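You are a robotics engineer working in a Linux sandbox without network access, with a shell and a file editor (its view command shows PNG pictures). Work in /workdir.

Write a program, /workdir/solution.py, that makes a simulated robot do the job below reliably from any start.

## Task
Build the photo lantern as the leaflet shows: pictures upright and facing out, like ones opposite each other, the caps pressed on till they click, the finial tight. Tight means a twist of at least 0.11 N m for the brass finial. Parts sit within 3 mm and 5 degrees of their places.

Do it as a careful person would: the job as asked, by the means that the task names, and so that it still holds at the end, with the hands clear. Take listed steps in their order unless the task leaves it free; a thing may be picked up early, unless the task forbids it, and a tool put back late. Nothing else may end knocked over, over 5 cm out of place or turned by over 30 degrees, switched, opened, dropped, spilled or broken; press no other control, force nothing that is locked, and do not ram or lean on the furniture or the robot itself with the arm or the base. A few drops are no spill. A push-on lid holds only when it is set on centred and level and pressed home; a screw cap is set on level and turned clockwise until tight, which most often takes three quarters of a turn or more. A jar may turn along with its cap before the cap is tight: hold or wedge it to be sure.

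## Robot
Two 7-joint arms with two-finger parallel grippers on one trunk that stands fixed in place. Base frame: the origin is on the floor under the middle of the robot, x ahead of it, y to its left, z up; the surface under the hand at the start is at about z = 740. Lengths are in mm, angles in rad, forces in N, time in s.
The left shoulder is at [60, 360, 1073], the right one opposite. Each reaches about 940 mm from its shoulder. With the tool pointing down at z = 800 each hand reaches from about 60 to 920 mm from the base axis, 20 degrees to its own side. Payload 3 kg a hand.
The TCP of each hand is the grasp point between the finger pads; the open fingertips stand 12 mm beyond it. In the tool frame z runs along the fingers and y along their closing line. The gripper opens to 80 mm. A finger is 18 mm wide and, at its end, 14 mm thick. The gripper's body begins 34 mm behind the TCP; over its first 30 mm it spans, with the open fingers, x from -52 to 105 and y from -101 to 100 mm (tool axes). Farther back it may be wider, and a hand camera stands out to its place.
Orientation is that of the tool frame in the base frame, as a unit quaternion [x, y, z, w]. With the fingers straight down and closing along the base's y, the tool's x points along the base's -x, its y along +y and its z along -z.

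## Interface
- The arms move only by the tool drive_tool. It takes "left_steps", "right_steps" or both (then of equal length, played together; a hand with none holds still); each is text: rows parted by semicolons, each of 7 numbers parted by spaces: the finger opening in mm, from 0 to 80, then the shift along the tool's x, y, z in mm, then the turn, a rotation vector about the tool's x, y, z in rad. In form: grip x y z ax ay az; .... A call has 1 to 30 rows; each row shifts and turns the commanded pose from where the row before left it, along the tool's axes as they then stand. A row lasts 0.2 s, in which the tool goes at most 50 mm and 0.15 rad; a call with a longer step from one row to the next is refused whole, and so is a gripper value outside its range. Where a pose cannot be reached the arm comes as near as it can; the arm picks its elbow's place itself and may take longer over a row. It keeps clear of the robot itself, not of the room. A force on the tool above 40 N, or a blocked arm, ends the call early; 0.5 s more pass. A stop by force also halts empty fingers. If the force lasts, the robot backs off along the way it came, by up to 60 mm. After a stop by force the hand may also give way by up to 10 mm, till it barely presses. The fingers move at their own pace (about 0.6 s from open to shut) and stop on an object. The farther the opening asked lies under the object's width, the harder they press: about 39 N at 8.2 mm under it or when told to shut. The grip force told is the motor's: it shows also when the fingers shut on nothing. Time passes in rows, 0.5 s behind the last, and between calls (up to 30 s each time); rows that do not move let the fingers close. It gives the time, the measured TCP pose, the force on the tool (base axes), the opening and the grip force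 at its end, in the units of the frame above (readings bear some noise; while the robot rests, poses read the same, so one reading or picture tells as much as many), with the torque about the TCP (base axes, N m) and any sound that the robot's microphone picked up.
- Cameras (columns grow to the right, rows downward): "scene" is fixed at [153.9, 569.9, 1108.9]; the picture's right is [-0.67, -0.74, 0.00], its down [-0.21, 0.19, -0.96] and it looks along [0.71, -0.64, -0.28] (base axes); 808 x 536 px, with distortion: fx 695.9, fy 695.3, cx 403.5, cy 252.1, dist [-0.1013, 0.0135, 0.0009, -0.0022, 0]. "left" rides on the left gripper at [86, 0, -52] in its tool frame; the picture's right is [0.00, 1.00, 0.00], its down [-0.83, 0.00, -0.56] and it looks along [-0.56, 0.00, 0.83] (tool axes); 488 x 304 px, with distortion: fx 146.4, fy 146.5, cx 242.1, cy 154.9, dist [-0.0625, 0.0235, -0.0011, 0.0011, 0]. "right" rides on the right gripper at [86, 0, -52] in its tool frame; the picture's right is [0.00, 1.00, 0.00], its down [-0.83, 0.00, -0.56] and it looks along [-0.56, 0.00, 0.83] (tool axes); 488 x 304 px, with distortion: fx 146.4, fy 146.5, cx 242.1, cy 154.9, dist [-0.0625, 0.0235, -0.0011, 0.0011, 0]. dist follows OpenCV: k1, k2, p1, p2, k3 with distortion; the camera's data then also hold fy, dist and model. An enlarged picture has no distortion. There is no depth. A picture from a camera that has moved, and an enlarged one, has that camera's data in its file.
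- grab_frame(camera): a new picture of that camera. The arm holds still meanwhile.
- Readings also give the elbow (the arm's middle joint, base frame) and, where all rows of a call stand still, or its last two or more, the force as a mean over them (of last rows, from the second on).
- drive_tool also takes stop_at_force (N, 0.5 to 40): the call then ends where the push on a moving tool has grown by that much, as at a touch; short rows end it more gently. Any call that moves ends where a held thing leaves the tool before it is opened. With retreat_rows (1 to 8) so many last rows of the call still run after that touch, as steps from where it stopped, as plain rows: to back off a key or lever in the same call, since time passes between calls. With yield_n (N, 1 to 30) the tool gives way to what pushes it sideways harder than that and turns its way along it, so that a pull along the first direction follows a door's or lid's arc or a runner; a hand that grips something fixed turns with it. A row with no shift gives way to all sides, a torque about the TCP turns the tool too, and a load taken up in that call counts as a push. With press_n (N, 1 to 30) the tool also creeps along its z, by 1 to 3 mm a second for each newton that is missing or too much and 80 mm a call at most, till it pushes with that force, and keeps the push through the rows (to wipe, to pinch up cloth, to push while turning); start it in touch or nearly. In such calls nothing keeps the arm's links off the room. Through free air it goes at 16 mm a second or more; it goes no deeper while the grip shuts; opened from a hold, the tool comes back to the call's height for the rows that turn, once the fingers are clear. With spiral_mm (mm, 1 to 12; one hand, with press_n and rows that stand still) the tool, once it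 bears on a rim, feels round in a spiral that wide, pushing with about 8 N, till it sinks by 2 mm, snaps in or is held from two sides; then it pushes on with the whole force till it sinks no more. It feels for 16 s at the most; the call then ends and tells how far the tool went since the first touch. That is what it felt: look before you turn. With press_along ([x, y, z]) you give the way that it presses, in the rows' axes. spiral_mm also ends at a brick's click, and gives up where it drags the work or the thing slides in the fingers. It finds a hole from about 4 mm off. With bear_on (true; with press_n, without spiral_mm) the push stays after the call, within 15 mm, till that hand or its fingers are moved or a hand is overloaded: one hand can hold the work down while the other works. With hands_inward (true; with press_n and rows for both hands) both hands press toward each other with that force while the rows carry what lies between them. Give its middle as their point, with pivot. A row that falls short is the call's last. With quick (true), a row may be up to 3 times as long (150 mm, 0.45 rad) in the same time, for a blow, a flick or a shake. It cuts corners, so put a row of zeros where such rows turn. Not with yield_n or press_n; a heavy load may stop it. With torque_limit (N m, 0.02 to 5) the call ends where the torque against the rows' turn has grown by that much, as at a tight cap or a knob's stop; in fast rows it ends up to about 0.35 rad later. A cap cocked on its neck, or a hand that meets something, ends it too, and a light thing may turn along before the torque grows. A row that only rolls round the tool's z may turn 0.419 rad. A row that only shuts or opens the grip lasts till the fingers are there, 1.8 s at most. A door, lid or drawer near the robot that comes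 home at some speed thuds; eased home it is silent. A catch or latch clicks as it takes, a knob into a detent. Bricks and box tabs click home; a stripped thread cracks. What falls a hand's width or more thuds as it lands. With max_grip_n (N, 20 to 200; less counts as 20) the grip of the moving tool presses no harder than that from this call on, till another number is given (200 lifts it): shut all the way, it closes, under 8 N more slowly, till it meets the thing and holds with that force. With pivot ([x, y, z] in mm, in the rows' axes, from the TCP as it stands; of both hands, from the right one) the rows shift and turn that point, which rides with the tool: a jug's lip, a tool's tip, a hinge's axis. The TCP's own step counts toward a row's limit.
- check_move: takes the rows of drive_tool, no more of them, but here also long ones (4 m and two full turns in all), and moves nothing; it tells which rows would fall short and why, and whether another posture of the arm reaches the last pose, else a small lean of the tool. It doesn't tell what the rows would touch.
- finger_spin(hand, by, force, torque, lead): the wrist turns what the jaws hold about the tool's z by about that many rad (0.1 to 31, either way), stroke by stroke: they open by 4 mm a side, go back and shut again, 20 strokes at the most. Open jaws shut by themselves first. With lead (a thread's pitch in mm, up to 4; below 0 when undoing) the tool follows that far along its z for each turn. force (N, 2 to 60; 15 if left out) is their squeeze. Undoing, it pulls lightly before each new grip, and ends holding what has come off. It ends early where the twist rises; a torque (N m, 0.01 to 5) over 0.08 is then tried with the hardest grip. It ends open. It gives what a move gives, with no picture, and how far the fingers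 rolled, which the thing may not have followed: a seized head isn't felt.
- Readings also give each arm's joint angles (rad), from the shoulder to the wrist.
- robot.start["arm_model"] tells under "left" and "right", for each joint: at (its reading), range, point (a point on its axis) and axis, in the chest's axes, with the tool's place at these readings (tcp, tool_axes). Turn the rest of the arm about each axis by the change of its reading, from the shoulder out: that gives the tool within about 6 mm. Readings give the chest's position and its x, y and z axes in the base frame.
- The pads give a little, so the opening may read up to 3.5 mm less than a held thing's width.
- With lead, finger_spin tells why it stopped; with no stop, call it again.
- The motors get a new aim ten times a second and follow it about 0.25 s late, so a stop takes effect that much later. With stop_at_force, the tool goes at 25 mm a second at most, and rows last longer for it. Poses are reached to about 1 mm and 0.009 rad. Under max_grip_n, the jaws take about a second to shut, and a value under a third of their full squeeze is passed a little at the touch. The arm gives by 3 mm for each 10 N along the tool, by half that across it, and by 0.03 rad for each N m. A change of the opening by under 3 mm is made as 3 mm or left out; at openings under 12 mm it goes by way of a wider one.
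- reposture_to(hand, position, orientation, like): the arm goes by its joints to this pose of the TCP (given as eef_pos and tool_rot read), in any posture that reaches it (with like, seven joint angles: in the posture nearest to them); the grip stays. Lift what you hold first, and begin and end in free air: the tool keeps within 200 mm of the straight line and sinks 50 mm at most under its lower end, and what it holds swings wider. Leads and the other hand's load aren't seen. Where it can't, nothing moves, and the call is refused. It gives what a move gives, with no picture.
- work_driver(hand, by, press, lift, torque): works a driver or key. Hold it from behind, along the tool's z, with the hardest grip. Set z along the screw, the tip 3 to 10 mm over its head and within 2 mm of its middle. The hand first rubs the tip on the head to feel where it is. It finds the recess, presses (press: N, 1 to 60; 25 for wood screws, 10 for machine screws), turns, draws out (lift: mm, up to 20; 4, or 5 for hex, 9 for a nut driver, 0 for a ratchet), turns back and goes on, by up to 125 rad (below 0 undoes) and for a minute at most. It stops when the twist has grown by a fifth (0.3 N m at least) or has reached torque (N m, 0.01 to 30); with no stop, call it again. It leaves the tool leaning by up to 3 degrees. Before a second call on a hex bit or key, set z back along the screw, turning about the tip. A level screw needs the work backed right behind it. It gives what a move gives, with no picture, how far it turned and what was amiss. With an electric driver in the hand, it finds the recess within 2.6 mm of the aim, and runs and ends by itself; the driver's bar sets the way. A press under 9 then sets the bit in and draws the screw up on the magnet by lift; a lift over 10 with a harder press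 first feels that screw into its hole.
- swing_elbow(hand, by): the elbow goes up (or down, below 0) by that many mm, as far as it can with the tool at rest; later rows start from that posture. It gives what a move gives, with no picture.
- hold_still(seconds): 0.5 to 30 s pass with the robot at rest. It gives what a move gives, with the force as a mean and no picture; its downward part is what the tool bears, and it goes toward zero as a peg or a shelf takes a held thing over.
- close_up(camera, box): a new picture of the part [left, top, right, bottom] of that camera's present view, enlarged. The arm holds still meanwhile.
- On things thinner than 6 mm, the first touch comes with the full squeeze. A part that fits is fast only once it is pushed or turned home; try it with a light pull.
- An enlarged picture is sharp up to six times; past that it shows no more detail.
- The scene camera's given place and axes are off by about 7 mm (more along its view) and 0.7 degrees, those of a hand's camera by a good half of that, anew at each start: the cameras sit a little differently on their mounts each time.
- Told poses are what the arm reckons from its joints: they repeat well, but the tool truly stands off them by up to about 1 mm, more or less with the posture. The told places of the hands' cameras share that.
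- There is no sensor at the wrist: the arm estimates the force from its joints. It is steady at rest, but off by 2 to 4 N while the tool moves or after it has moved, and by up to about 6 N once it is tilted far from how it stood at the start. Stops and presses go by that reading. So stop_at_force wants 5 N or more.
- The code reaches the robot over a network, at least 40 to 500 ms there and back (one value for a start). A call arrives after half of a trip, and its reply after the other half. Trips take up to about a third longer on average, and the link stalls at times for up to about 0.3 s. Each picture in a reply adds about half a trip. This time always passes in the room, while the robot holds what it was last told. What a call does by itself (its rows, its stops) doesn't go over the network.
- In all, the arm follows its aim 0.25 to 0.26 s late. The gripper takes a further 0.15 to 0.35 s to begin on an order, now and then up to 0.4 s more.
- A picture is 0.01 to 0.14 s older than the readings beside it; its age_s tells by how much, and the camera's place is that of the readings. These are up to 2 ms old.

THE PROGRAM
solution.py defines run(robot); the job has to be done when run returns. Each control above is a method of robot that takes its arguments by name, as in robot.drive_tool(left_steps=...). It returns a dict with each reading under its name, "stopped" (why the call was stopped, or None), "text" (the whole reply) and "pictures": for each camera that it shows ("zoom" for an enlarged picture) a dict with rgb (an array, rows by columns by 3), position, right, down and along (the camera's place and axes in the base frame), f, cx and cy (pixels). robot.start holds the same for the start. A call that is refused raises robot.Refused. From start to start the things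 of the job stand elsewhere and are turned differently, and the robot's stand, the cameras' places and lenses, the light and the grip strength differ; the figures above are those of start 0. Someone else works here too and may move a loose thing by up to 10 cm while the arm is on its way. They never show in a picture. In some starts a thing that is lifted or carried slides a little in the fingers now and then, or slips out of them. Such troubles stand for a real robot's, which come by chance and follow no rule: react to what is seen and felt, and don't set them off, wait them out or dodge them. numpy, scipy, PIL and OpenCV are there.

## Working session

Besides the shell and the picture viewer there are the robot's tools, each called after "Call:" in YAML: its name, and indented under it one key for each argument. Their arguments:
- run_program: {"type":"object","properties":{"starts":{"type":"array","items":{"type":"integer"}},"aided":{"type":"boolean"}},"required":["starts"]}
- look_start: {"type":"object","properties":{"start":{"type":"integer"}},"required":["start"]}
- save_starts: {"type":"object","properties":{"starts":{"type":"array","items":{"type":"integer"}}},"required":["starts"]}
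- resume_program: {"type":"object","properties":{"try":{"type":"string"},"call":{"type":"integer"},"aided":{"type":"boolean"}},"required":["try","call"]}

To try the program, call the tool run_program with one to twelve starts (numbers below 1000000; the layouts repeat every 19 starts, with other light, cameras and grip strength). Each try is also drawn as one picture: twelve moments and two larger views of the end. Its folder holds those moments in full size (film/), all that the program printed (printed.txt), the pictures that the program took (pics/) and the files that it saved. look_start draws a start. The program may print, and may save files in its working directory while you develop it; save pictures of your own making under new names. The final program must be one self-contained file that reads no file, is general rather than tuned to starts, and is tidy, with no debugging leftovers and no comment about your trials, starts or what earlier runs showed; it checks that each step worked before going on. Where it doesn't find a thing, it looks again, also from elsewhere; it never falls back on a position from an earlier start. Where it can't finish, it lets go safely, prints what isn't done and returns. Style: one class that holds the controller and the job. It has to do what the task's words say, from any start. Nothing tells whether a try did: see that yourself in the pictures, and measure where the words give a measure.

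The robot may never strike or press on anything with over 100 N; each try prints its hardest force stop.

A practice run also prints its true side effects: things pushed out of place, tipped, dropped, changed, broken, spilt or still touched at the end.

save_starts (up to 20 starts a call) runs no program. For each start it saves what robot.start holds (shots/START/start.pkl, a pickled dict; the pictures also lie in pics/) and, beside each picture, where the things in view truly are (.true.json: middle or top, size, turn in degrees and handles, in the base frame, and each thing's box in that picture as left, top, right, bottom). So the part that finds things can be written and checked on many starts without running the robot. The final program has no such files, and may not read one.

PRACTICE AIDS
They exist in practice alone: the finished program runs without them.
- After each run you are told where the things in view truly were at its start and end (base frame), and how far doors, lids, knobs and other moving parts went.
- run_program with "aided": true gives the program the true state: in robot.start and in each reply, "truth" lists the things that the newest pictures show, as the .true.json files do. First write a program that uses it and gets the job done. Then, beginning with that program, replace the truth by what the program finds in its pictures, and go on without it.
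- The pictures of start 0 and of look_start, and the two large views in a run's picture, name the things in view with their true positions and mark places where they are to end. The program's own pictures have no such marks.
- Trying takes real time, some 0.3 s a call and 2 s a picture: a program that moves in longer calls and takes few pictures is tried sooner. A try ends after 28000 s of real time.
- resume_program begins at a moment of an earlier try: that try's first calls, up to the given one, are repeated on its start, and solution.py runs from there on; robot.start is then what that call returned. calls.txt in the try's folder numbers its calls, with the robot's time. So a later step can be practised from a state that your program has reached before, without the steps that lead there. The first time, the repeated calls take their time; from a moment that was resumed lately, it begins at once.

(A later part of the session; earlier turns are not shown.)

Call:
run_program:
  starts: [101,102,103,104,105,106,107,108,109,110,111,112]

```text
start 101: the program ran to its end; ended at 1064 s after 793 calls; force stops 0; side effects: none; picture: runs/025_start101/film.png
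truly, at the start (base frame, mm): lantern base middle [707.0, 35.0, 804.0], turned -97.0 degrees; battery tea light middle [680.0, 176.0, 760.0], turned -168.0 degrees; diffuser tube middle [671.0, 267.0, 775.0], turned -169.0 degrees; top frame middle [680.0, -286.0, 752.0], turned -99.0 degrees; lantern roof middle [721.0, -162.0, 766.0], turned -84.0 degrees; corner post middle [827.0, -78.0, 798.0], turned -84.0 degrees; dog picture pane middle [742.0, 308.0, 791.0], turned -89.0 degrees; corner post middle [833.0, -134.0, 798.0], turned -84.0 degrees; hills picture pane middle [745.0, 196.0, 791.0], turned -89.0 degrees; corner post middle [839.0, -190.0, 798.0], turned -84.0 degrees; dog picture pane middle [835.0, 198.0, 791.0], turned -89.0 degrees; corner post middle [845.0, -245.0, 798.0], turned -84.0 degrees; hills picture pane middle [832.0, 310.0, 791.0], turned -89.0 degrees; push cap middle [591.0, 82.0, 747.0], turned 161.0 degrees; push cap middle [596.0, 47.0, 747.0], turned 152.0 degrees; push cap middle [579.0, 4.0, 747.0], turned 161.0 degrees
truly, at the end (base frame, mm): lantern base middle [708.0, 35.0, 804.0], turned -97.0 degrees; battery tea light middle [708.0, 35.0, 784.0], turned 47.0 degrees; diffuser tube middle [709.0, 35.0, 799.0], turned 140.0 degrees; top frame middle [866.0, -32.0, 753.0], turned -87.0 degrees; lantern roof middle [721.0, -162.0, 766.0], turned -84.0 degrees; corner post middle [758.0, 74.0, 805.0], turned -98.0 degrees; dog picture pane middle [753.0, 29.0, 807.0], turned 83.0 degrees; corner post middle [669.0, 85.0, 805.0], turned -7.0 degrees; hills picture pane middle [703.0, -10.0, 807.0], turned -7.0 degrees; corner post middle [658.0, -5.0, 805.0], turned -7.0 degrees; dog picture pane middle [663.0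, 40.0, 807.0], turned -97.0 degrees; corner post middle [747.0, -16.0, 805.0], turned -7.0 degrees; hills picture pane middle [713.0, 79.0, 807.0], turned 173.0 degrees; push cap middle [591.0, 82.0, 747.0], turned 161.0 degrees; push cap middle [596.0, 47.0, 747.0], turned 152.0 degrees; push cap middle [579.0, 4.0, 747.0], turned 161.0 degrees
Setback: the light has slipped out.
Setback: the light is not in the lantern.
Setback: the tube has slipped out.
Setback: the tube is not in the lantern.
Setback: the post has slipped out.
Setback: the post is not in the lantern.
Setback: the base is not where it was.
Setback: the frame has slipped out.
Setback: the frame is not in the lantern.
Setback: a frame is not to be seen.
Setback: a frame is not to be seen.
Setback: a frame is not to be seen.
Setback: a frame is not to be seen.
Not built in: 1 frame, 4 cap, 1 roof, 1 finial.

start 102: the program ran to its end; ended at 319 s after 266 calls; force stops 0; side effects: none; picture: runs/025_start102/film.png
truly, at the start (base frame, mm): lantern base middle [757.0, 31.0, 804.0], turned -109.0 degrees; battery tea light middle [637.0, 172.0, 760.0], turned 172.0 degrees; diffuser tube middle [626.0, 250.0, 775.0], turned -159.0 degrees; top frame middle [676.0, -264.0, 752.0], turned -92.0 degrees; lantern roof middle [734.0, -139.0, 766.0], turned -59.0 degrees; corner post middle [843.0, -149.0, 798.0], turned -93.0 degrees; dog picture pane middle [749.0, 326.0, 791.0], turned -80.0 degrees; corner post middle [840.0, -205.0, 798.0], turned -93.0 degrees; hills picture pane middle [770.0, 216.0, 791.0], turned -80.0 degrees; corner post middle [838.0, -261.0, 798.0], turned -93.0 degrees; dog picture pane middle [858.0, 232.0, 791.0], turned -80.0 degrees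; corner post middle [835.0, -317.0, 798.0], turned -93.0 degrees; hills picture pane middle [838.0, 343.0, 791.0], turned -80.0 degrees; push cap middle [643.0, 106.0, 747.0], turned -171.0 degrees; push cap middle [602.0, 57.0, 747.0], turned 172.0 degrees; push cap middle [624.0, -15.0, 747.0], turned -172.0 degrees
truly, at the end (base frame, mm): lantern base middle [757.0, 31.0, 804.0], turned -109.0 degrees; battery tea light middle [758.0, 30.0, 784.0], turned -162.0 degrees; diffuser tube middle [757.0, 30.0, 799.0], turned 167.0 degrees; top frame middle [676.0, -264.0, 752.0], turned -92.0 degrees; lantern roof middle [734.0, -139.0, 766.0], turned -59.0 degrees; corner post middle [843.0, -149.0, 798.0], turned -93.0 degrees; dog picture pane middle [749.0, 326.0, 791.0], turned -80.0 degrees; corner post middle [840.0, -205.0, 798.0], turned -93.0 degrees; hills picture pane middle [770.0, 216.0, 791.0], turned -80.0 degrees; corner post middle [838.0, -261.0, 798.0], turned -93.0 degrees; dog picture pane middle [858.0, 232.0, 791.0], turned -80.0 degrees; corner post middle [835.0, -317.0, 798.0], turned -93.0 degrees; hills picture pane middle [838.0, 343.0, 791.0], turned -80.0 degrees; push cap middle [643.0, 106.0, 747.0], turned -171.0 degrees; push cap middle [602.0, 57.0, 747.0], turned 172.0 degrees; push cap middle [624.0, -15.0, 747.0], turned -172.0 degrees
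Setback: the post is not where it was.
Setback: the post is not where it was.
Setback: the post is not where it was.
Setback: the post is not where it was.
Setback: the post is not where it was.
Setback: the post is not where it was.
Setback: the post is not where it was.
Not built in: 4 post, 2 dog, 2 hills, 1 frame, 4 cap, 1 roof, 1 finial.

start 103: the program ran to its end; ended at 1007 s after 741 calls; force stops 0; side effects: none; picture: runs/025_start103/film.png
truly, at the start (base frame, mm): lantern base middle [753.0, 26.0, 804.0], turned -61.0 degrees; battery tea light middle [618.0, 186.0, 760.0], turned 171.0 degrees; diffuser tube middle [669.0, 280.0, 775.0], turned 166.0 degrees; top frame middle [685.0, -317.0, 752.0], turned -81.0 degrees; lantern roof middle [778.0, -159.0, 766.0], turned -92.0 degrees; corner post middle [908.0, -116.0, 798.0], turned -93.0 degrees; dog picture pane middle [746.0, 306.0, 791.0], turned -89.0 degrees; corner post middle [905.0, -172.0, 798.0], turned -93.0 degrees; hills picture pane middle [749.0, 194.0, 791.0], turned -89.0 degrees; corner post middle [902.0, -228.0, 798.0], turned -93.0 degrees; dog picture pane middle [839.0, 196.0, 791.0], turned -89.0 degrees; corner post middle [899.0, -284.0, 798.0], turned -93.0 degrees; hills picture pane middle [836.0, 308.0, 791.0], turned -89.0 degrees; push cap middle [615.0, 116.0, 747.0], turned 177.0 degrees; push cap middle [625.0, 45.0, 747.0], turned 152.0 degrees; push cap middle [600.0, -16.0, 747.0], turned -160.0 degrees
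truly, at the end (base frame, mm): lantern base middle [753.0, 26.0, 804.0], turned -61.0 degrees; battery tea light middle [754.0, 26.0, 784.0], turned -175.0 degrees; diffuser tube middle [754.0, 26.0, 799.0], turned 135.0 degrees; top frame middle [753.0, 25.0, 855.0], turned -61.0 degrees; lantern roof middle [753.0, 25.0, 879.0], turned -59.0 degrees; corner post middle [814.0, 9.0, 805.0], turned -61.0 degrees; dog picture pane middle [792.0, 48.0, 807.0], turned 119.0 degrees; corner post middle [691.0, 43.0, 805.0], turned -61.0 degrees; hills picture pane middle [731.0, 65.0, 807.0], turned -150.0 degrees; corner post middle [770.0, 87.0, 805.0], turned -61.0 degrees; dog picture pane middle [714.0, 5.0, 807.0], turned -60.0 degrees; corner post middle [736.0, -35.0, 805.0], turned -61.0 degrees; hills picture pane middle [775.0, -13.0, 807.0], turned 30.0 degrees; push cap middle [770.0, 87.0, 867.0], turned 177.0 degrees; push cap middle [692.0, 43.0, 867.0], turned 91.0 degrees; push cap middle [814.0, 9.0, 867.0], turned 153.0 degrees
The lantern is built.

start 104: the program ran to its end; ended at 276 s after 228 calls; force stops 0; side effects: none; picture: runs/025_start104/film.png
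truly, at the start (base frame, mm): lantern base middle [714.0, 14.0, 804.0], turned -75.0 degrees; battery tea light middle [700.0, 131.0, 760.0], turned 168.0 degrees; diffuser tube middle [676.0, 290.0, 775.0], turned 159.0 degrees; top frame middle [714.0, -313.0, 752.0], turned -77.0 degrees; lantern roof middle [723.0, -135.0, 766.0], turned -106.0 degrees; corner post middle [860.0, -112.0, 798.0], turned -90.0 degrees; dog picture pane middle [764.0, 341.0, 791.0], turned -93.0 degrees; corner post middle [860.0, -168.0, 798.0], turned -90.0 degrees; hills picture pane middle [757.0, 229.0, 791.0], turned -93.0 degrees; corner post middle [860.0, -224.0, 798.0], turned -90.0 degrees; dog picture pane middle [847.0, 224.0, 791.0], turned -93.0 degrees; corner post middle [860.0, -280.0, 798.0], turned -90.0 degrees; hills picture pane middle [853.0, 336.0, 791.0], turned -93.0 degrees; push cap middle [599.0, 117.0, 747.0], turned 158.0 degrees; push cap middle [594.0, 26.0, 747.0], turned -172.0 degrees; push cap middle [594.0, 80.0, 747.0], turned -168.0 degrees
truly, at the end (base frame, mm): lantern base middle [714.0, 14.0, 804.0], turned -75.0 degrees; battery tea light middle [715.0, 15.0, 784.0], turned -177.0 degrees; diffuser tube middle [715.0, 13.0, 799.0], turned 114.0 degrees; top frame middle [714.0, -313.0, 752.0], turned -77.0 degrees; lantern roof middle [723.0, -135.0, 766.0], turned -106.0 degrees; corner post middle [860.0, -112.0, 798.0], turned -90.0 degrees; dog picture pane middle [764.0, 341.0, 791.0], turned -93.0 degrees; corner post middle [860.0, -168.0, 798.0], turned -90.0 degrees; hills picture pane middle [757.0, 229.0, 791.0], turned -93.0 degrees; corner post middle [769.0, -18.0, 805.0], turned -75.0 degrees; dog picture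 pane middle [847.0, 224.0, 791.0], turned -93.0 degrees; corner post middle [746.0, 69.0, 805.0], turned -75.0 degrees; hills picture pane middle [853.0, 336.0, 791.0], turned -93.0 degrees; push cap middle [599.0, 117.0, 747.0], turned 158.0 degrees; push cap middle [594.0, 26.0, 747.0], turned -172.0 degrees; push cap middle [594.0, 80.0, 747.0], turned -168.0 degrees
Setback: the post does not sit in its seat.
Setback: the arm does not get there.
Setback: the arm does not get there.
Setback: the arm does not get there.
Setback: the arm does not get there.
Setback: the arm does not get there.
Setback: the arm does not get there.
Not built in: 3 post, 2 dog, 2 hills, 1 frame, 4 cap, 1 roof, 1 finial.

start 105: the program ran to its end; ended at 686 s after 594 calls; force stops 0; side effects: none; picture: runs/025_start105/film.png
truly, at the start (base frame, mm): lantern base middle [710.0, 24.0, 804.0], turned -75.0 degrees; battery tea light middle [631.0, 158.0, 760.0], turned 150.0 degrees; diffuser tube middle [647.0, 237.0, 775.0], turned 152.0 degrees; top frame middle [664.0, -265.0, 752.0], turned -72.0 degrees; lantern roof middle [707.0, -122.0, 766.0], turned -82.0 degrees; corner post middle [848.0, -137.0, 798.0], turned -97.0 degrees; dog picture pane middle [739.0, 309.0, 791.0], turned -90.0 degrees; corner post middle [841.0, -192.0, 798.0], turned -97.0 degrees; hills picture pane middle [740.0, 197.0, 791.0], turned -90.0 degrees; corner post middle [835.0, -248.0, 798.0], turned -97.0 degrees; dog picture pane middle [830.0, 198.0, 791.0], turned -90.0 degrees; corner post middle [828.0, -304.0, 798.0], turned -97.0 degrees; hills picture pane middle [829.0, 310.0, 791.0], turned -90.0 degrees; push cap middle [588.0, 96.0, 747.0], turned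 179.0 degrees; push cap middle [596.0, 63.0, 747.0], turned 163.0 degrees; push cap middle [584.0, -5.0, 747.0], turned -158.0 degrees
truly, at the end (base frame, mm): lantern base middle [710.0, 25.0, 804.0], turned -75.0 degrees; battery tea light middle [710.0, 24.0, 784.0], turned 135.0 degrees; diffuser tube middle [710.0, 24.0, 799.0], turned 107.0 degrees; top frame middle [664.0, -265.0, 752.0], turned -72.0 degrees; lantern roof middle [707.0, -122.0, 766.0], turned -82.0 degrees; corner post middle [678.0, -30.0, 805.0], turned -75.0 degrees; dog picture pane middle [785.0, 299.0, 763.0], turned -90.0 degrees; corner post middle [765.0, -8.0, 805.0], turned -75.0 degrees; hills picture pane middle [740.0, 197.0, 791.0], turned -90.0 degrees; corner post middle [742.0, 80.0, 805.0], turned -166.0 degrees; dog picture pane middle [830.0, 198.0, 791.0], turned -90.0 degrees; corner post middle [655.0, 56.0, 805.0], turned -75.0 degrees; hills picture pane middle [829.0, 310.0, 791.0], turned -90.0 degrees; push cap middle [588.0, 96.0, 747.0], turned 179.0 degrees; push cap middle [596.0, 63.0, 747.0], turned 163.0 degrees; push cap middle [584.0, -5.0, 747.0], turned -158.0 degrees
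Setback: the base is not where it was.
Setback: the dog does not go in.
Setback: the dog met something over its seat.
Setback: the dog met something over its seat.
Setback: the dog met something over its seat.
Setback: the dog met something over its seat.
Setback: the dog met something over its seat.
Setback: the dog met something over its seat.
Not built in: 2 dog, 2 hills, 1 frame, 4 cap, 1 roof, 1 finial.

start 106: the program ran to its end; ended at 1027 s after 784 calls; force stops 0; side effects: none; picture: runs/025_start106/film.png
truly, at the start (base frame, mm): lantern base middle [720.0, 22.0, 804.0], turned -108.0 degrees; battery tea light middle [676.0, 151.0, 760.0], turned -154.0 degrees; diffuser tube middle [615.0, 251.0, 775.0], turned -164.0 degrees; top frame middle [690.0, -321.0, 752.0], turned -62.0 degrees; lantern roof middle [723.0, -132.0, 766.0], turned -85.0 degrees; corner post middle [863.0, -152.0, 798.0], turned -101.0 degrees; dog picture pane middle [764.0, 296.0, 791.0], turned -92.0 degrees; corner post middle [853.0, -207.0, 798.0], turned -101.0 degrees; hills picture pane middle [760.0, 184.0, 791.0], turned -92.0 degrees; corner post middle [842.0, -262.0, 798.0], turned -101.0 degrees; dog picture pane middle [850.0, 181.0, 791.0], turned -92.0 degrees; corner post middle [832.0, -317.0, 798.0], turned -101.0 degrees; hills picture pane middle [854.0, 293.0, 791.0], turned -92.0 degrees; push cap middle [615.0, 79.0, 747.0], turned -174.0 degrees; push cap middle [586.0, 30.0, 747.0], turned 167.0 degrees; push cap middle [599.0, -7.0, 747.0], turned -175.0 degrees
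truly, at the end (base frame, mm): lantern base middle [720.0, 22.0, 804.0], turned -108.0 degrees; battery tea light middle [721.0, 21.0, 784.0], turned 128.0 degrees; diffuser tube middle [720.0, 21.0, 799.0], turned 163.0 degrees; top frame middle [720.0, 22.0, 855.0], turned -19.0 degrees; lantern roof middle [720.0, 22.0, 878.0], turned -107.0 degrees; corner post middle [777.0, 51.0, 805.0], turned -109.0 degrees; dog picture pane middle [763.0, 8.0, 807.0], turned 72.0 degrees; corner post middle [692.0, 78.0, 805.0], turned -18.0 degrees; hills picture pane middle [706.0, -21.0, 807.0], turned -18.0 degrees; corner post middle [663.0, -6.0, 805.0], turned -19.0 degrees; dog picture pane middle [677.0, 36.0, 807.0], turned -109.0 degrees; corner post middle [749.0, -36.0, 805.0], turned -108.0 degrees; hills picture pane middle [735.0, 64.0, 807.0], turned 162.0 degrees; push cap middle [692.0, 79.0, 867.0], turned 155.0 degrees; push cap middle [777.0, 50.0, 867.0], turned 118.0 degrees; push cap middle [749.0, -35.0, 867.0], turned -117.0 degrees
Setback: the cap is not where it was.
The lantern is built.

start 107: the program ran to its end; ended at 1220 s after 750 calls; force stops 0; side effects: none; picture: runs/025_start107/film.png
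truly, at the start (base frame, mm): lantern base middle [762.0, 5.0, 804.0], turned -74.0 degrees; battery tea light middle [648.0, 155.0, 760.0], turned -162.0 degrees; diffuser tube middle [649.0, 264.0, 775.0], turned 175.0 degrees; top frame middle [692.0, -301.0, 752.0], turned -89.0 degrees; lantern roof middle [741.0, -159.0, 766.0], turned -86.0 degrees; corner post middle [838.0, -151.0, 798.0], turned -93.0 degrees; dog picture pane middle [733.0, 291.0, 791.0], turned -82.0 degrees; corner post middle [836.0, -206.0, 798.0], turned -93.0 degrees; hills picture pane middle [748.0, 180.0, 791.0], turned -82.0 degrees; corner post middle [833.0, -262.0, 798.0], turned -93.0 degrees; dog picture pane middle [837.0, 191.0, 791.0], turned -82.0 degrees; corner post middle [830.0, -318.0, 798.0], turned -93.0 degrees; hills picture pane middle [822.0, 302.0, 791.0], turned -82.0 degrees; push cap middle [581.0, 91.0, 747.0], turned 175.0 degrees; push cap middle [618.0, 72.0, 747.0], turned 161.0 degrees; push cap middle [624.0, -13.0, 747.0], turned -147.0 degrees
truly, at the end (base frame, mm): lantern base middle [762.0, 5.0, 804.0], turned -74.0 degrees; battery tea light middle [763.0, 5.0, 784.0], turned 94.0 degrees; diffuser tube middle [763.0, 5.0, 799.0], turned 131.0 degrees; top frame middle [762.0, 5.0, 855.0], turned -75.0 degrees; lantern roof middle [762.0, 5.0, 878.0], turned -76.0 degrees; corner post middle [793.0, 61.0, 805.0], turned -74.0 degrees; dog picture pane middle [806.0, 18.0, 807.0], turned 106.0 degrees; corner post middle [731.0, -50.0, 805.0], turned 16.0 degrees; hills picture pane middle [750.0, 48.0, 807.0], turned -164.0 degrees; corner post middle [707.0, 36.0, 805.0], turned 15.0 degrees; dog picture pane middle [719.0, -6.0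, 807.0], turned -74.0 degrees; corner post middle [818.0, -26.0, 805.0], turned 14.0 degrees; hills picture pane middle [774.0, -38.0, 807.0], turned 16.0 degrees; push cap middle [707.0, 36.0, 867.0], turned 177.0 degrees; push cap middle [793.0, 60.0, 867.0], turned 160.0 degrees; push cap middle [818.0, -26.0, 867.0], turned -169.0 degrees
The lantern is built.

start 108: the program ran to its end; ended at 990 s after 770 calls; force stops 0; side effects: none; picture: runs/025_start108/film.png
truly, at the start (base frame, mm): lantern base middle [708.0, 31.0, 804.0], turned -92.0 degrees; battery tea light middle [609.0, 181.0, 760.0], turned 166.0 degrees; diffuser tube middle [655.0, 266.0, 775.0], turned 161.0 degrees; top frame middle [717.0, -324.0, 752.0], turned -63.0 degrees; lantern roof middle [718.0, -104.0, 766.0], turned -76.0 degrees; corner post middle [846.0, -90.0, 798.0], turned -89.0 degrees; dog picture pane middle [743.0, 301.0, 791.0], turned -88.0 degrees; corner post middle [847.0, -146.0, 798.0], turned -89.0 degrees; hills picture pane middle [746.0, 189.0, 791.0], turned -88.0 degrees; corner post middle [848.0, -202.0, 798.0], turned -89.0 degrees; dog picture pane middle [836.0, 191.0, 791.0], turned -88.0 degrees; corner post middle [848.0, -258.0, 798.0], turned -89.0 degrees; hills picture pane middle [833.0, 303.0, 791.0], turned -88.0 degrees; push cap middle [670.0, 194.0, 747.0], turned 150.0 degrees; push cap middle [597.0, 100.0, 747.0], turned 141.0 degrees; push cap middle [583.0, 33.0, 747.0], turned 167.0 degrees
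truly, at the end (base frame, mm): lantern base middle [708.0, 31.0, 804.0], turned -93.0 degrees; battery tea light middle [708.0, 31.0, 784.0], turned 149.0 degrees; diffuser tube middle [708.0, 30.0, 799.0], turned 114.0 degrees; top frame middle [708.0, 30.0, 855.0], turned -3.0 degrees; lantern roof middle [708.0, 30.0, 878.0], turned -93.0 degrees; corner post middle [661.0, -13.0, 805.0], turned -1.0 degrees; dog picture pane middle [753.0, 28.0, 807.0], turned 87.0 degrees; corner post middle [755.0, 74.0, 805.0], turned -93.0 degrees; hills picture pane middle [710.0, 76.0, 807.0], turned 178.0 degrees; corner post middle [665.0, 78.0, 805.0], turned -3.0 degrees; dog picture pane middle [663.0, 33.0, 807.0], turned -93.0 degrees; corner post middle [750.0, -17.0, 805.0], turned -3.0 degrees; hills picture pane middle [706.0, -14.0, 807.0], turned -3.0 degrees; push cap middle [665.0, 78.0, 867.0], turned 117.0 degrees; push cap middle [751.0, -16.0, 867.0], turned -161.0 degrees; push cap middle [755.0, 74.0, 867.0], turned 118.0 degrees
Setback: the post is not where it was.
The lantern is built.

start 109: the program ran to its end; ended at 345 s after 284 calls; force stops 0; side effects: none; picture: runs/025_start109/film.png
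truly, at the start (base frame, mm): lantern base middle [737.0, 7.0, 804.0], turned -88.0 degrees; battery tea light middle [648.0, 144.0, 760.0], turned -170.0 degrees; diffuser tube middle [607.0, 237.0, 775.0], turned -166.0 degrees; top frame middle [725.0, -311.0, 752.0], turned -62.0 degrees; lantern roof middle [777.0, -163.0, 766.0], turned -97.0 degrees; corner post middle [866.0, -10.0, 798.0], turned -83.0 degrees; dog picture pane middle [727.0, 260.0, 791.0], turned -90.0 degrees; corner post middle [873.0, -65.0, 798.0], turned -83.0 degrees; hills picture pane middle [728.0, 148.0, 791.0], turned -90.0 degrees; corner post middle [879.0, -121.0, 798.0], turned -83.0 degrees; dog picture pane middle [818.0, 148.0, 791.0], turned -90.0 degrees; corner post middle [886.0, -177.0, 798.0], turned -83.0 degrees; hills picture pane middle [817.0, 260.0, 791.0], turned -90.0 degrees; push cap middle [574.0, -1.0, 747.0], turned 171.0 degrees; push cap middle [629.0, 36.0, 747.0], turned 161.0 degrees; push cap middle [626.0, 82.0, 747.0], turned -151.0 degrees
truly, at the end (base frame, mm): lantern base middle [737.0, 7.0, 804.0], turned -88.0 degrees; battery tea light middle [737.0, 7.0, 784.0], turned 117.0 degrees; diffuser tube middle [737.0, 7.0, 799.0], turned -179.0 degrees; top frame middle [725.0, -311.0, 752.0], turned -62.0 degrees; lantern roof middle [777.0, -163.0, 766.0], turned -97.0 degrees; corner post middle [866.0, -10.0, 798.0], turned -83.0 degrees; dog picture pane middle [727.0, 260.0, 791.0], turned -90.0 degrees; corner post middle [690.0, 51.0, 805.0], turned -89.0 degrees; hills picture pane middle [728.0, 148.0, 791.0], turned -90.0 degrees; corner post middle [694.0, -39.0, 805.0], turned 2.0 degrees; dog picture pane middle [818.0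, 148.0, 791.0], turned -90.0 degrees; corner post middle [783.0, -36.0, 805.0], turned 2.0 degrees; hills picture pane middle [817.0, 260.0, 791.0], turned -90.0 degrees; push cap middle [574.0, -1.0, 747.0], turned 171.0 degrees; push cap middle [629.0, 36.0, 747.0], turned 161.0 degrees; push cap middle [626.0, 82.0, 747.0], turned -151.0 degrees
Setback: the post is not where it was.
Setback: no grip reaches the post.
Setback: the arm does not get there.
Setback: the arm does not get there.
Setback: the arm does not get there.
Setback: the arm does not get there.
Setback: the arm does not get there.
Setback: the arm does not get there.
Not built in: 1 post, 2 dog, 2 hills, 1 frame, 4 cap, 1 roof, 1 finial.

start 110: the program ran to its end; ended at 776 s after 859 calls; force stops 0; side effects: none; picture: runs/025_start110/film.png
truly, at the start (base frame, mm): lantern base middle [766.0, 2.0, 804.0], turned -86.0 degrees; battery tea light middle [707.0, 170.0, 760.0], turned -144.0 degrees; diffuser tube middle [682.0, 282.0, 775.0], turned 175.0 degrees; top frame middle [676.0, -261.0, 752.0], turned -112.0 degrees; lantern roof middle [740.0, -128.0, 766.0], turned -90.0 degrees; corner post middle [859.0, -155.0, 798.0], turned -99.0 degrees; dog picture pane middle [810.0, 262.0, 791.0], turned -97.0 degrees; corner post middle [851.0, -211.0, 798.0], turned -99.0 degrees; hills picture pane middle [797.0, 151.0, 791.0], turned -97.0 degrees; corner post middle [842.0, -266.0, 798.0], turned -99.0 degrees; dog picture pane middle [887.0, 140.0, 791.0], turned -97.0 degrees; corner post middle [834.0, -321.0, 798.0], turned -99.0 degrees; hills picture pane middle [900.0, 252.0, 791.0], turned -97.0 degrees; push cap middle [701.0, 107.0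, 747.0], turned 145.0 degrees; push cap middle [651.0, 82.0, 747.0], turned 164.0 degrees; push cap middle [656.0, -5.0, 747.0], turned 153.0 degrees
truly, at the end (base frame, mm): lantern base middle [766.0, 2.0, 804.0], turned -86.0 degrees; battery tea light middle [766.0, 2.0, 784.0], turned -95.0 degrees; diffuser tube middle [766.0, 2.0, 799.0], turned -136.0 degrees; top frame middle [676.0, -261.0, 752.0], turned -112.0 degrees; lantern roof middle [740.0, -128.0, 766.0], turned -90.0 degrees; corner post middle [808.0, 50.0, 805.0], turned -86.0 degrees; dog picture pane middle [811.0, 5.0, 807.0], turned 94.0 degrees; corner post middle [814.0, -40.0, 805.0], turned -90.0 degrees; hills picture pane middle [780.0, 138.0, 791.0], turned -93.0 degrees; corner post middle [718.0, 43.0, 805.0], turned 5.0 degrees; dog picture pane middle [721.0, 0.0, 807.0], turned -87.0 degrees; corner post middle [724.0, -47.0, 805.0], turned -85.0 degrees; hills picture pane middle [835.0, 262.0, 763.0], turned -93.0 degrees; push cap middle [701.0, 107.0, 747.0], turned 145.0 degrees; push cap middle [651.0, 82.0, 747.0], turned 164.0 degrees; push cap middle [656.0, -5.0, 747.0], turned 153.0 degrees
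Setback: the fingers missed the hills.
Setback: the hills met something over its seat.
Setback: the hills met something over its seat.
Setback: the hills does not go in.
Setback: the hills can't be seated with this grip.
Setback: the hills met something over its seat.
Setback: the hills met something over its seat.
Not built in: 2 hills, 1 frame, 4 cap, 1 roof, 1 finial.

start 111: the program ran to its end; ended at 606 s after 412 calls; force stops 0; side effects: none; picture: runs/025_start111/film.png
truly, at the start (base frame, mm): lantern base middle [759.0, -2.0, 804.0], turned -94.0 degrees; battery tea light middle [626.0, 158.0, 760.0], turned 173.0 degrees; diffuser tube middle [627.0, 291.0, 775.0], turned -168.0 degrees; top frame middle [671.0, -270.0, 752.0], turned -89.0 degrees; lantern roof middle [754.0, -137.0, 766.0], turned -86.0 degrees; corner post middle [884.0, -128.0, 798.0], turned -103.0 degrees; dog picture pane middle [807.0, 310.0, 791.0], turned -119.0 degrees; corner post middle [872.0, -183.0, 798.0], turned -103.0 degrees; hills picture pane middle [752.0, 213.0, 791.0], turned -119.0 degrees; corner post middle [859.0, -237.0, 798.0], turned -103.0 degrees; dog picture pane middle [830.0, 169.0, 791.0], turned -119.0 degrees; corner post middle [846.0, -292.0, 798.0], turned -103.0 degrees; hills picture pane middle [885.0, 266.0, 791.0], turned -119.0 degrees; push cap middle [661.0, 10.0, 747.0], turned 167.0 degrees; push cap middle [602.0, 44.0, 747.0], turned -175.0 degrees; push cap middle [643.0, 89.0, 747.0], turned 168.0 degrees
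truly, at the end (base frame, mm): lantern base middle [759.0, -3.0, 804.0], turned -94.0 degrees; battery tea light middle [759.0, -3.0, 784.0], turned -145.0 degrees; diffuser tube middle [760.0, -3.0, 799.0], turned -127.0 degrees; top frame middle [671.0, -270.0, 752.0], turned -89.0 degrees; lantern roof middle [754.0, -137.0, 766.0], turned -86.0 degrees; corner post middle [807.0, 39.0, 805.0], turned -92.0 degrees; dog picture pane middle [783.0, 319.0, 791.0], turned -120.0 degrees; corner post middle [802.0, -50.0, 805.0], turned -4.0 degrees; hills picture pane middle [726.0, 219.0, 791.0], turned -120.0 degrees; corner post middle [717.0, 45.0, 805.0], turned -4.0 degrees; dog picture pane middle [805.0, -7.0, 807.0], turned 87.0 degrees; corner post middle [711.0, -44.0, 805.0], turned -4.0 degrees; hills picture pane middle [861.0, 274.0, 791.0], turned -120.0 degrees; push cap middle [661.0, 10.0, 747.0], turned 167.0 degrees; push cap middle [602.0, 44.0, 747.0], turned -175.0 degrees; push cap middle [643.0, 89.0, 747.0], turned 168.0 degrees
Setback: the dog is not where it was.
Setback: the arm does not get there.
Setback: the arm does not get there.
Setback: the arm does not get there.
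Setback: the arm does not get there.
Setback: the dog is not where it was.
Setback: the arm does not get there.
Not built in: 1 dog, 2 hills, 1 frame, 4 cap, 1 roof, 1 finial.

start 112: the program ran to its end; ended at 444 s after 490 calls; force stops 0; side effects: none; picture: runs/025_start112/film.png
truly, at the start (base frame, mm): lantern base middle [709.0, 45.0, 804.0], turned -96.0 degrees; battery tea light middle [644.0, 169.0, 760.0], turned 169.0 degrees; diffuser tube middle [666.0, 268.0, 775.0], turned -170.0 degrees; top frame middle [701.0, -263.0, 752.0], turned -86.0 degrees; lantern roof middle [732.0, -120.0, 766.0], turned -91.0 degrees; corner post middle [839.0, -171.0, 798.0], turned -88.0 degrees; dog picture pane middle [782.0, 308.0, 791.0], turned -80.0 degrees; corner post middle [840.0, -227.0, 798.0], turned -88.0 degrees; hills picture pane middle [802.0, 198.0, 791.0], turned -80.0 degrees; corner post middle [842.0, -283.0, 798.0], turned -88.0 degrees; dog picture pane middle [891.0, 214.0, 791.0], turned -80.0 degrees; corner post middle [844.0, -339.0, 798.0], turned -88.0 degrees; hills picture pane middle [871.0, 324.0, 791.0], turned -80.0 degrees; push cap middle [723.0, 148.0, 747.0], turned -162.0 degrees; push cap middle [576.0, 73.0, 747.0], turned -174.0 degrees; push cap middle [610.0, 72.0, 747.0], turned 163.0 degrees
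truly, at the end (base frame, mm): lantern base middle [709.0, 45.0, 804.0], turned -96.0 degrees; battery tea light middle [709.0, 45.0, 784.0], turned 134.0 degrees; diffuser tube middle [709.0, 44.0, 799.0], turned 169.0 degrees; top frame middle [701.0, -263.0, 752.0], turned -86.0 degrees; lantern roof middle [732.0, -120.0, 766.0], turned -91.0 degrees; corner post middle [758.0, 85.0, 805.0], turned -95.0 degrees; dog picture pane middle [782.0, 308.0, 791.0], turned -80.0 degrees; corner post middle [669.0, 94.0, 805.0], turned -6.0 degrees; hills picture pane middle [802.0, 198.0, 791.0], turned -80.0 degrees; corner post middle [750.0, -4.0, 805.0], turned -96.0 degrees; dog picture pane middle [891.0, 214.0, 791.0], turned -80.0 degrees; corner post middle [894.0, -292.0, 757.0], turned -121.0 degrees; hills picture pane middle [871.0, 324.0, 791.0], turned -80.0 degrees; push cap middle [723.0, 148.0, 747.0], turned -162.0 degrees; push cap middle [576.0, 73.0, 747.0], turned -174.0 degrees; push cap middle [610.0, 72.0, 747.0], turned 163.0 degrees
Setback: the post has slipped out.
Setback: the post is not in the lantern.
Setback: the post is not where it was.
Setback: the post is not where it was.
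Setback: the post is not where it was.
Setback: the post is not where it was.
Setback: the post is not where it was.
Setback: the post is not where it was.
Setback: the post is not where it was.
Not built in: 1 post, 2 dog, 2 hills, 1 frame, 4 cap, 1 roof, 1 finial.
```

```bash
cd /workdir/runs; cat > /workdir/dev/around.sh <<'E'
#!/bin/bash
# around.sh RUN PATTERN BEFORE AFTER [COUNT]
grep -v "    aim" /workdir/runs/$1*/log.txt | grep -v "base?" | sed -E "s/\{'stops so far[^}]*\}//; s/ Mz[-0-9.]+//; s/the force on the tool changed by as much.*/TOUCH/; s/ +/ /g" | grep -m ${5:-1} -B$3 -A$4 -E "$2" | cut -c1-${W:-200}
E
chmod +x /workdir/dev/around.sh; /workdir/dev/around.sh 025_start101 "slipped" 4 0 4; /workdir/dev/around.sh 025_start112 "slipped" 5 0 4;  grep STOCK 025_start101/log.txt | sed -E 's/ (dog|hills|cap|finial|roof|leaflet)\([^)]*\)//g' | cut -c1-250 | head -8
```

```text
#83 t118.0 l set_grip<grasp<take n2 p[680.5,175.1,761.5] F[-1.1,1.4,-0.1] w36.1/22.9 q1.82,1.22 
#84 t120.3 l take n7 p[680.4,174.9,781.6] F[-1.2,0.8,-0.1] w36.1/23.4 q1.84,1.21 
#85 t122.5 l travel<line_up n30 p[683.2,160.3,906.3] F[0.0,1.7,0.9] w0.0/16.7 q1.85,0.94 stopped in row 7 (left hand): the held thing left the tool; the commanded pose is now the {'heard': 'thud'}
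 TEXT heard: thud | stopped in row 7 (left hand): the held thing left the tool; the commanded pose is now the measured one
REPORT Setback: the light has slipped out. | call 85
--
#163 t242.3 l reach_for<grasp<take n1 {'stop_at_force': 9} p[671.1,266.2,802.9] F[-0.6,1.8,-0.4] w70.3/0.0 q1.94,-0.27 
#164 t244.6 l set_grip<grasp<take n2 p[671.0,266.3,802.9] F[-0.6,1.5,-0.6] w55.9/23.2 q1.94,-0.26 
#165 t246.8 l take n7 p[671.0,266.5,822.7] F[0.0,1.5,-0.4] w46.0/0.1 q1.95,-0.25 stopped in row 7 (left hand): the held thing left the tool; the commanded pose is now the 
 TEXT stopped in row 7 (left hand): the held thing left the tool; the commanded pose is now the measured one
REPORT Setback: the tube has slipped out. | call 165
--
#243 t359.5 r reach_for<grasp<take n1 {'stop_at_force': 9} p[827.0,-78.2,841.5] F[0.1,-0.8,0.8] w31.5/0.1 q1.20,-2.62 
#244 t361.2 r set_grip<grasp<take n2 p[826.9,-78.5,841.2] F[0.3,-1.3,0.5] w17.9/23.2 q1.21,-2.63 
#245 t363.0 r take n6 p[826.8,-78.6,860.8] F[0.3,-0.2,-1.1] w0.0/18.0 q1.22,-2.63 stopped in row 6 (right hand): the held thing left the tool; the commanded pose is now the 
 TEXT stopped in row 6 (right hand): the held thing left the tool; the commanded pose is now the measured one
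REPORT Setback: the post has slipped out. | call 245
--
 fit98 measure<line_up 0.27 r0.25/171 r0.33/103 r0.26/170 s0.09/313 s0.17/77 r0.35/23 r0.73/11 r0.46/24 s0.78/82 s0.70/30 base=[-0.43 0.34 -0.71 0.17 -0.15 1.15] part=[-0.52 -0.33 -0.45 1.33 0.69 2.97
REPORT Setback: the base is not where it was. | call 601
#602 t880.4 r travel<park<survey n13 p[642.9,-73.8,975.4] F[-1.5,-0.5,0.3] w0.0/18.4 q1.77,-0.54 stopped in row 4 (right hand): the held thing left the tool; the commanded pose is now the 
 TEXT stopped in row 4 (right hand): the held thing left the tool; the commanded pose is now the measured one
REPORT Setback: the frame has slipped out. | call 602
#224 t228.3 r reach_for<grasp<take n1 {'stop_at_force': 9} p[844.7,-337.8,838.9] F[-0.2,1.7,-2.0] w31.7/0.1 q1.13,-0.12 
#225 t229.7 r set_grip<grasp<take n2 p[844.7,-337.8,838.8] F[-0.2,1.6,-1.6] w17.7/35.8 q1.13,-0.13 
#226 t231.6 r take n6 p[844.8,-338.4,858.9] F[0.4,0.9,-2.2] w17.7/35.8 q1.14,-0.14 
#227 t233.0 r travel<line_up n17 p[843.4,-333.5,972.6] F[-0.1,0.8,0.3] w0.0/27.9 q1.08,-0.12 stopped in row 4 (right hand): the held thing left the tool; the commanded pose is now the 
 TEXT stopped in row 4 (right hand): the held thing left the tool; the commanded pose is now the measured one
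REPORT Setback: the post has slipped out. | call 227
STOCK base(707,34,740,-7|0.00) frame(679,-286,749,-9|1.83) tube(671,267,740,0|1.49) light(679,175,740,-0|1.42) post(845,-246,752,5|2.18) post(839,-190,752,3|2.17) post(832,-134,753,9|2.15) post(826,-79,753,7|1.93)
STOCK base(707,34,740,-7|0.00) light(707,34,764,-97|1.42) frame(680,-286,749,-9|1.83) tube(671,267,740,0|1.52) post(845,-246,752,5|2.18) post(839,-191,753,3|2.17) post(832,-134,753,9|2.14) post(826,-79,753,7|1.92)
STOCK base(707,34,740,-7|0.00) frame(680,-286,748,-9|1.81) tube(671,267,740,0|1.53) light(683,168,740,0|1.42) post(845,-246,752,5|2.22) post(839,-190,752,3|2.20) post(833,-134,753,9|2.18) post(826,-79,752,7|1.96)
STOCK base(707,34,740,-7|0.00) tube(707,34,764,-82|1.53) light(708,34,764,-97|1.42) frame(679,-286,749,-9|1.80) post(845,-246,752,5|2.19) post(833,-134,753,9|2.13) post(839,-190,753,3|2.12) post(826,-79,752,7|1.92)
STOCK base(707,34,740,-7|0.00) light(708,34,764,-97|1.42) frame(680,-287,749,-9|1.83) tube(679,270,740,-0|1.50) post(845,-246,752,5|2.19) post(833,-134,753,9|2.16) post(839,-191,752,4|2.15) post(826,-79,753,7|1.96)
STOCK base(707,34,740,-7|0.00) light(708,34,764,-97|1.42) tube(707,34,765,-83|1.50) post(758,73,760,173|1.96) frame(680,-287,748,-9|1.84) post(839,-190,752,4|2.18) post(845,-246,752,5|2.17) post(833,-134,753,9|2.17)
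STOCK base(707,34,740,-7|0.00) light(708,34,764,-97|1.42) tube(707,35,765,-83|1.50) frame(680,-286,748,-9|1.81) post(845,-246,752,5|2.19) post(839,-190,752,4|2.18) post(833,-134,753,9|2.18) post(826,-79,752,8|1.96)
STOCK base(707,34,741,-7|0.00) light(708,34,764,-97|1.42) tube(708,34,765,-82|1.50) frame(707,34,853,173|1.81) post(747,-16,760,83|2.19) post(657,-5,760,83|2.18) post(669,84,760,84|2.18) post(758,73,760,173|1.96)
```

View /workdir/runs/025_start101/film.png

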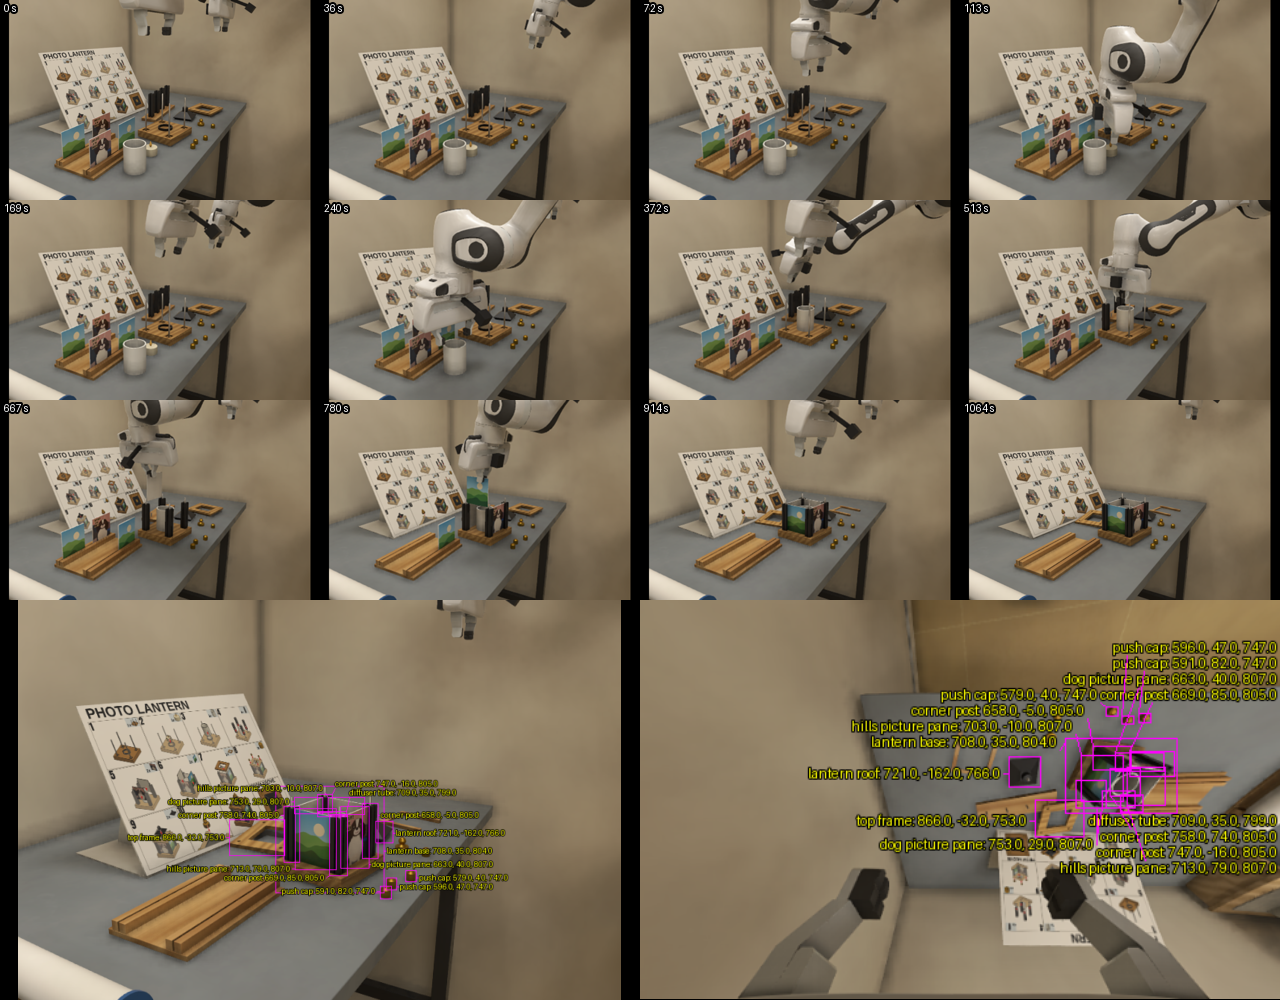

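```bash
cd /workdir/dev; W=230 ./around.sh 025_start101 "base is not" 9 0; echo; W=230 ./around.sh 025_start105 "base is not|does not go" 14 0 2; echo; W=230 ./around.sh 025_start110 "fingers missed|met some" 9 0 2
```

```text
#589 t862.1 r travel<reach_for<grasp n22 p[635.1,-279.3,898.0] F[-1.0,-0.4,-0.1] w38.8/0.0 q2.10,-1.29 
 fit96 locate<follow 0.86 r0.86/207 thing=[ 0.61 -0.24 -0.23 -0. 0. 0.09]
#591 t865.0 r reach_for<grasp<take n6 p[635.4,-279.4,778.1] F[-1.0,-1.6,-0.2] w38.8/0.0 q2.08,-1.30 
 fit97 locate<follow 0.90 r0.89/207 r0.91/202 thing=[ 0.1 0.32 -0.29 -0. -0. 1.14]
#593 t867.5 r reach_for<grasp<take n1 {'stop_at_force': 9} p[635.8,-279.1,754.7] F[0.1,-0.6,1.0] w38.8/0.1 q2.06,-1.30 
#594 t869.2 r set_grip<grasp<take n2 p[635.8,-279.1,754.8] F[0.6,-0.6,0.9] w24.3/23.3 q2.06,-1.30 
#595 t871.3 r take n6 p[635.2,-279.3,774.9] F[-0.7,-1.6,-1.9] w24.3/22.8 q2.07,-1.29 
#596 t874.8 r travel<line_up n13 p[662.2,40.4,898.0] F[-1.6,-0.6,-0.9] w24.3/23.1 q1.45,-0.84 
 fit98 measure<line_up 0.27 r0.25/171 r0.33/103 r0.26/170 s0.09/313 s0.17/77 r0.35/23 r0.73/11 r0.46/24 s0.78/82 s0.70/30 base=[-0.43 0.34 -0.71 0.17 -0.15 1.15] part=[-0.52 -0.33 -0.45 1.33 0.69 2.97] scene=[-0.01 0.36 0.59 -0.28
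REPORT Setback: the base is not where it was. | call 601

#276 t295.3 r line_up n1 p[653.8,57.2,961.5] F[-0.1,1.2,-0.6] w17.9/27.2 q1.40,-1.10 
 fit49 measure<line_up 0.93 r0.88/75 r1.00/16 r0.96/92 s0.82/137 s0.75/36 r1.00/18 r1.00/79 r1.00/39 s1.00/11 s1.00/132 base=[ 0.18 0.11 -0.48 0.09 0.04 0.19] part=[ 0.18 -0.04 0.47 0.69 -1.35 2.37] scene=[-0.28 -0.75 1. 0.2 -0.42
 off<line_up 0.13 113.97 4.2
#282 t298.4 r lower n1 {'stop_at_force': 7} p[655.1,57.3,958.5] F[0.6,1.0,-1.1] w17.9/27.3 q1.39,-1.10 
#283 t300.3 r lower n6 {'stop_at_force': 7} p[654.8,58.1,950.0] F[0.9,1.9,-2.1] w17.9/26.9 q1.39,-1.10 
#284 t305.0 r lower n20 {'stop_at_force': 7} p[654.4,57.6,853.7] F[0.1,0.7,-0.9] w17.9/26.9 q1.42,-1.08 
#285 t307.0 r lower n6 {'stop_at_force': 7} p[654.8,57.8,847.5] F[-1.9,0.5,4.3] w17.9/27.2 q1.42,-1.07 
 off<lower 0.75 -0.16 3.3
#286 t307.9 r lower n1 p[654.8,57.8,847.5] F[-1.4,0.8,3.7] w17.9/26.8 q1.42,-1.07 
 fit50 measure<lower 0.82 r0.78/65 r0.83/35 s0.63/126 s0.56/79 r1.00/22 r1.00/26 s0.98/89 s0.99/125 base=[ 0.2 -0.17 0.14 -0.35 -0.13 1.08] part=[ 0.08 -0.11 0.14 -2.97 -0.74 3.46] scene=[-0.51 -0.72 0.72 -0.31 0.02 -0.66]
 off<lower 0.38 -0.43 7.5
#291 t311.5 r set_grip<let_go<finish n2 p[654.8,57.8,847.5] F[0.1,1.3,0.7] w27.7/0.0 q1.42,-1.08 
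#292 t313.2 r let_go<finish n5 p[653.9,58.1,875.0] F[1.4,0.8,-0.8] w27.7/0.0 q1.43,-1.08 
 fit51 measure<confirm 0.86 r0.84/76 r0.90/31 s0.85/191 s0.85/121 r0.48/29 r0.43/46 s1.00/86 s1.00/124 base=[ 1.3 0.05 0.21 -0.19 0.04 -0.36] part=[ -0.09 -0.9 -0.21 0.83 0.15 -72.51] scene=[-1.81 -0.86 0.47 -0.3 -0.21 -0.25]
REPORT Setback: the base is not where it was. | call 296
--
 fit66 measure<line_up 0.97 l0.93/71 l1.00/42 l1.00/74 s0.99/163 s0.94/67 l1.00/19 l1.00/47 l1.00/30 s0.83/59 s1.00/123 base=[ 0.08 -0.15 0.1 -0.08 0.11 -0.03] part=[-0.28 -0. 0.07 1.83 -0.43 0.62] scene=[-0.41 0.03 0.12 -0.08 -0.
 off<line_up 0.50 92.93 3.6
#418 t451.6 l line_up n1 {'stop_at_force': 9} p[748.4,56.3,941.0] F[2.3,-1.2,2.5] w1.5/27.8 q1.38,-0.87 
#419 t452.5 l line_up n1 p[748.5,56.3,941.3] F[2.4,-1.3,2.6] w1.5/26.7 q1.38,-0.87 
 fit67 measure<line_up 0.95 l0.90/71 l1.00/43 l1.00/72 s0.97/159 s0.81/62 l1.00/20 l1.00/49 l1.00/27 s0.81/62 s0.99/124 base=[ 0.08 -0.1 -0.05 -0.19 -0.08 -0.12] part=[-0.24 0.02 0.13 -1.63 -0.22 -1.22] scene=[-0.49 0.07 0.08 -0.1
 off<line_up 0.43 91.90 2.5
#425 t455.4 l lower n1 {'stop_at_force': 7} p[748.5,56.3,941.2] F[2.4,-1.2,2.7] w1.5/27.2 q1.38,-0.87 
#426 t457.9 l lower n7 {'stop_at_force': 7} p[748.2,56.0,936.3] F[1.0,-1.4,2.6] w1.5/27.0 q1.38,-0.87 stopped in row 7 (left hand): TOUCH
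 off<lower 0.96 86.97 2.4
#427 t475.1 l press<lower n5 {'press_n': 9,'spiral_mm': 2.5} p[750.7,58.0,936.0] F[0.0,-4.4,7.8] w1.5/26.7 q1.37,-0.88 {'the left tool went since the first touch': [2.3, 1.4, -0.2]}
 TEXT the left tool went since the first touch: [2.3, 1.4, -0.2]
#428 t476.6 l lower n4 {'stop_at_force': 10} p[751.3,57.3,935.9] F[0.2,-4.5,15.8] w1.5/26.7 q1.36,-0.87 
#429 t478.0 l lower n16 {'stop_at_force': 10} p[752.4,56.6,934.5] F[-0.3,-0.2,2.6] w1.5/27.3 q1.37,-0.87 stopped in row 4 (left hand): TOUCH
 off<lower 5.39 85.17 9.9
REPORT Setback: the dog does not go in. | call 429

PLAN hills left cost 10.4 from [861.4 253.24 748. ] seat [ -0. -45. 24.] tilt 10 spot [ 0. 18. 85.89] yaw -97>4 stretch 702 685 lean 6 (4.4s)
#420 t416.8 l travel<reach_for<grasp n10 p[782.2,281.5,901.3] F[1.2,0.2,1.2] w12.4/0.1 q1.54,-1.72 
 fit74 locate<follow 0.63 l0.63/90 thing=[ 3.68 1.16 -0.04 -0. 53.92 50.85]
#422 t418.5 l travel<reach_for<grasp n5 p[864.5,272.3,899.4] F[0.1,0.7,0.6] w12.4/0.1 q0.75,-1.60 
 fit75 locate<follow 0.92 l0.99/90 l0.86/100 thing=[ 0.15 -1.05 0.25 0. 18.71 -3.27]
#424 t420.6 l reach_for<grasp<take n4 p[869.6,270.6,856.2] F[1.1,0.1,0.2] w12.4/0.0 q0.49,-1.57 
 fit76 locate<follow 0.87 l0.99/90 l0.84/100 l0.79/87 thing=[ 0.18 -0.15 0.07 0. -1.26 -2.06]
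#426 t421.6 l reach_for<grasp<take n1 {'stop_at_force': 9} p[869.6,270.6,856.2] F[1.1,0.0,0.1] w12.4/0.1 q0.49,-1.57 {'left hand out of reach, approached as far as the arm can': 'row 1 (row 1: the arm is stretched; short by 22.0 m
#427 t422.9 l set_grip<grasp<take n2 p[869.6,270.6,856.2] F[1.1,0.1,0.1] w0.0/19.4 q0.49,-1.57 
REPORT Setback: the fingers missed the hills. | call 427
--
#493 t480.6 l lower n1 p[751.5,-45.0,850.0] F[1.4,-0.2,4.2] w1.4/27.0 q1.07,0.64 
 fit85 measure<lower 0.89 l0.00/0 l0.00/0 s1.00/5 s0.67/3 l0.93/14 l0.86/22 s0.93/15 s0.86/14 base=[-0.17 -0.15 0.42 0.1 -0.15 -2.93] part=[ 0.05 0.02 0.28 -0.01 -0.23 0.04] scene=[-0.23 -0.4 -1.19 0.33 -0.23 -0.44]
 fit86 measure<lower 0.87 l0.77/13 l0.70/10 s1.00/9 s1.00/5 l0.93/14 l0.86/22 s0.93/15 s0.86/14 base=[-0.18 -0.14 0.42 0.15 -0.14 -2.98] part=[ -8.4 0.05 -6.84 0.02 -47.69 0.71] scene=[-0.28 -0.3 -1.12 0.34 -0.24 -0.41]
 off<lower 11.39 9.72 47.0
#498 t483.5 l travel<line_up n6 p[743.2,-45.0,964.1] F[1.4,0.4,1.3] w1.4/27.2 q1.04,0.62 
 fit87 measure<line_up 0.53 l0.72/78 l0.95/42 l0.98/66 s0.04/199 s0.00/16 l1.00/10 l0.95/41 l1.00/31 s0.71/7 s1.00/14 base=[-0.23 0.2 0. 0.12 -0.07 0.74] part=[ 0.2 -0.05 0.73 1.96 -0.7 -0.45] scene=[ 0.43 -1.24 -1.59 0.22 -0.09 -
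 fit88 measure<line_up 0.94 l0.85/54 l0.98/51 l0.99/77 s0.95/185 s0.87/38 l1.00/10 l0.95/40 l1.00/31 s0.57/7 s1.00/14 base=[-0.11 0.26 -0.29 0.07 -0.1 1.03] part=[ 8.56 -0.02 6.91 0.52 48.26 3.08] scene=[ 0.16 -1.06 -1.11 0.28 -0.
 off<line_up 11.33 113.91 42.0
#504 t486.8 l line_up n2 {'stop_at_force': 9} p[748.5,-44.8,952.4] F[1.5,0.5,1.2] w1.4/26.9 q1.06,0.62 stopped in row 2 (left hand): TOUCH
REPORT Setback: the hills met something over its seat. | call 504
```

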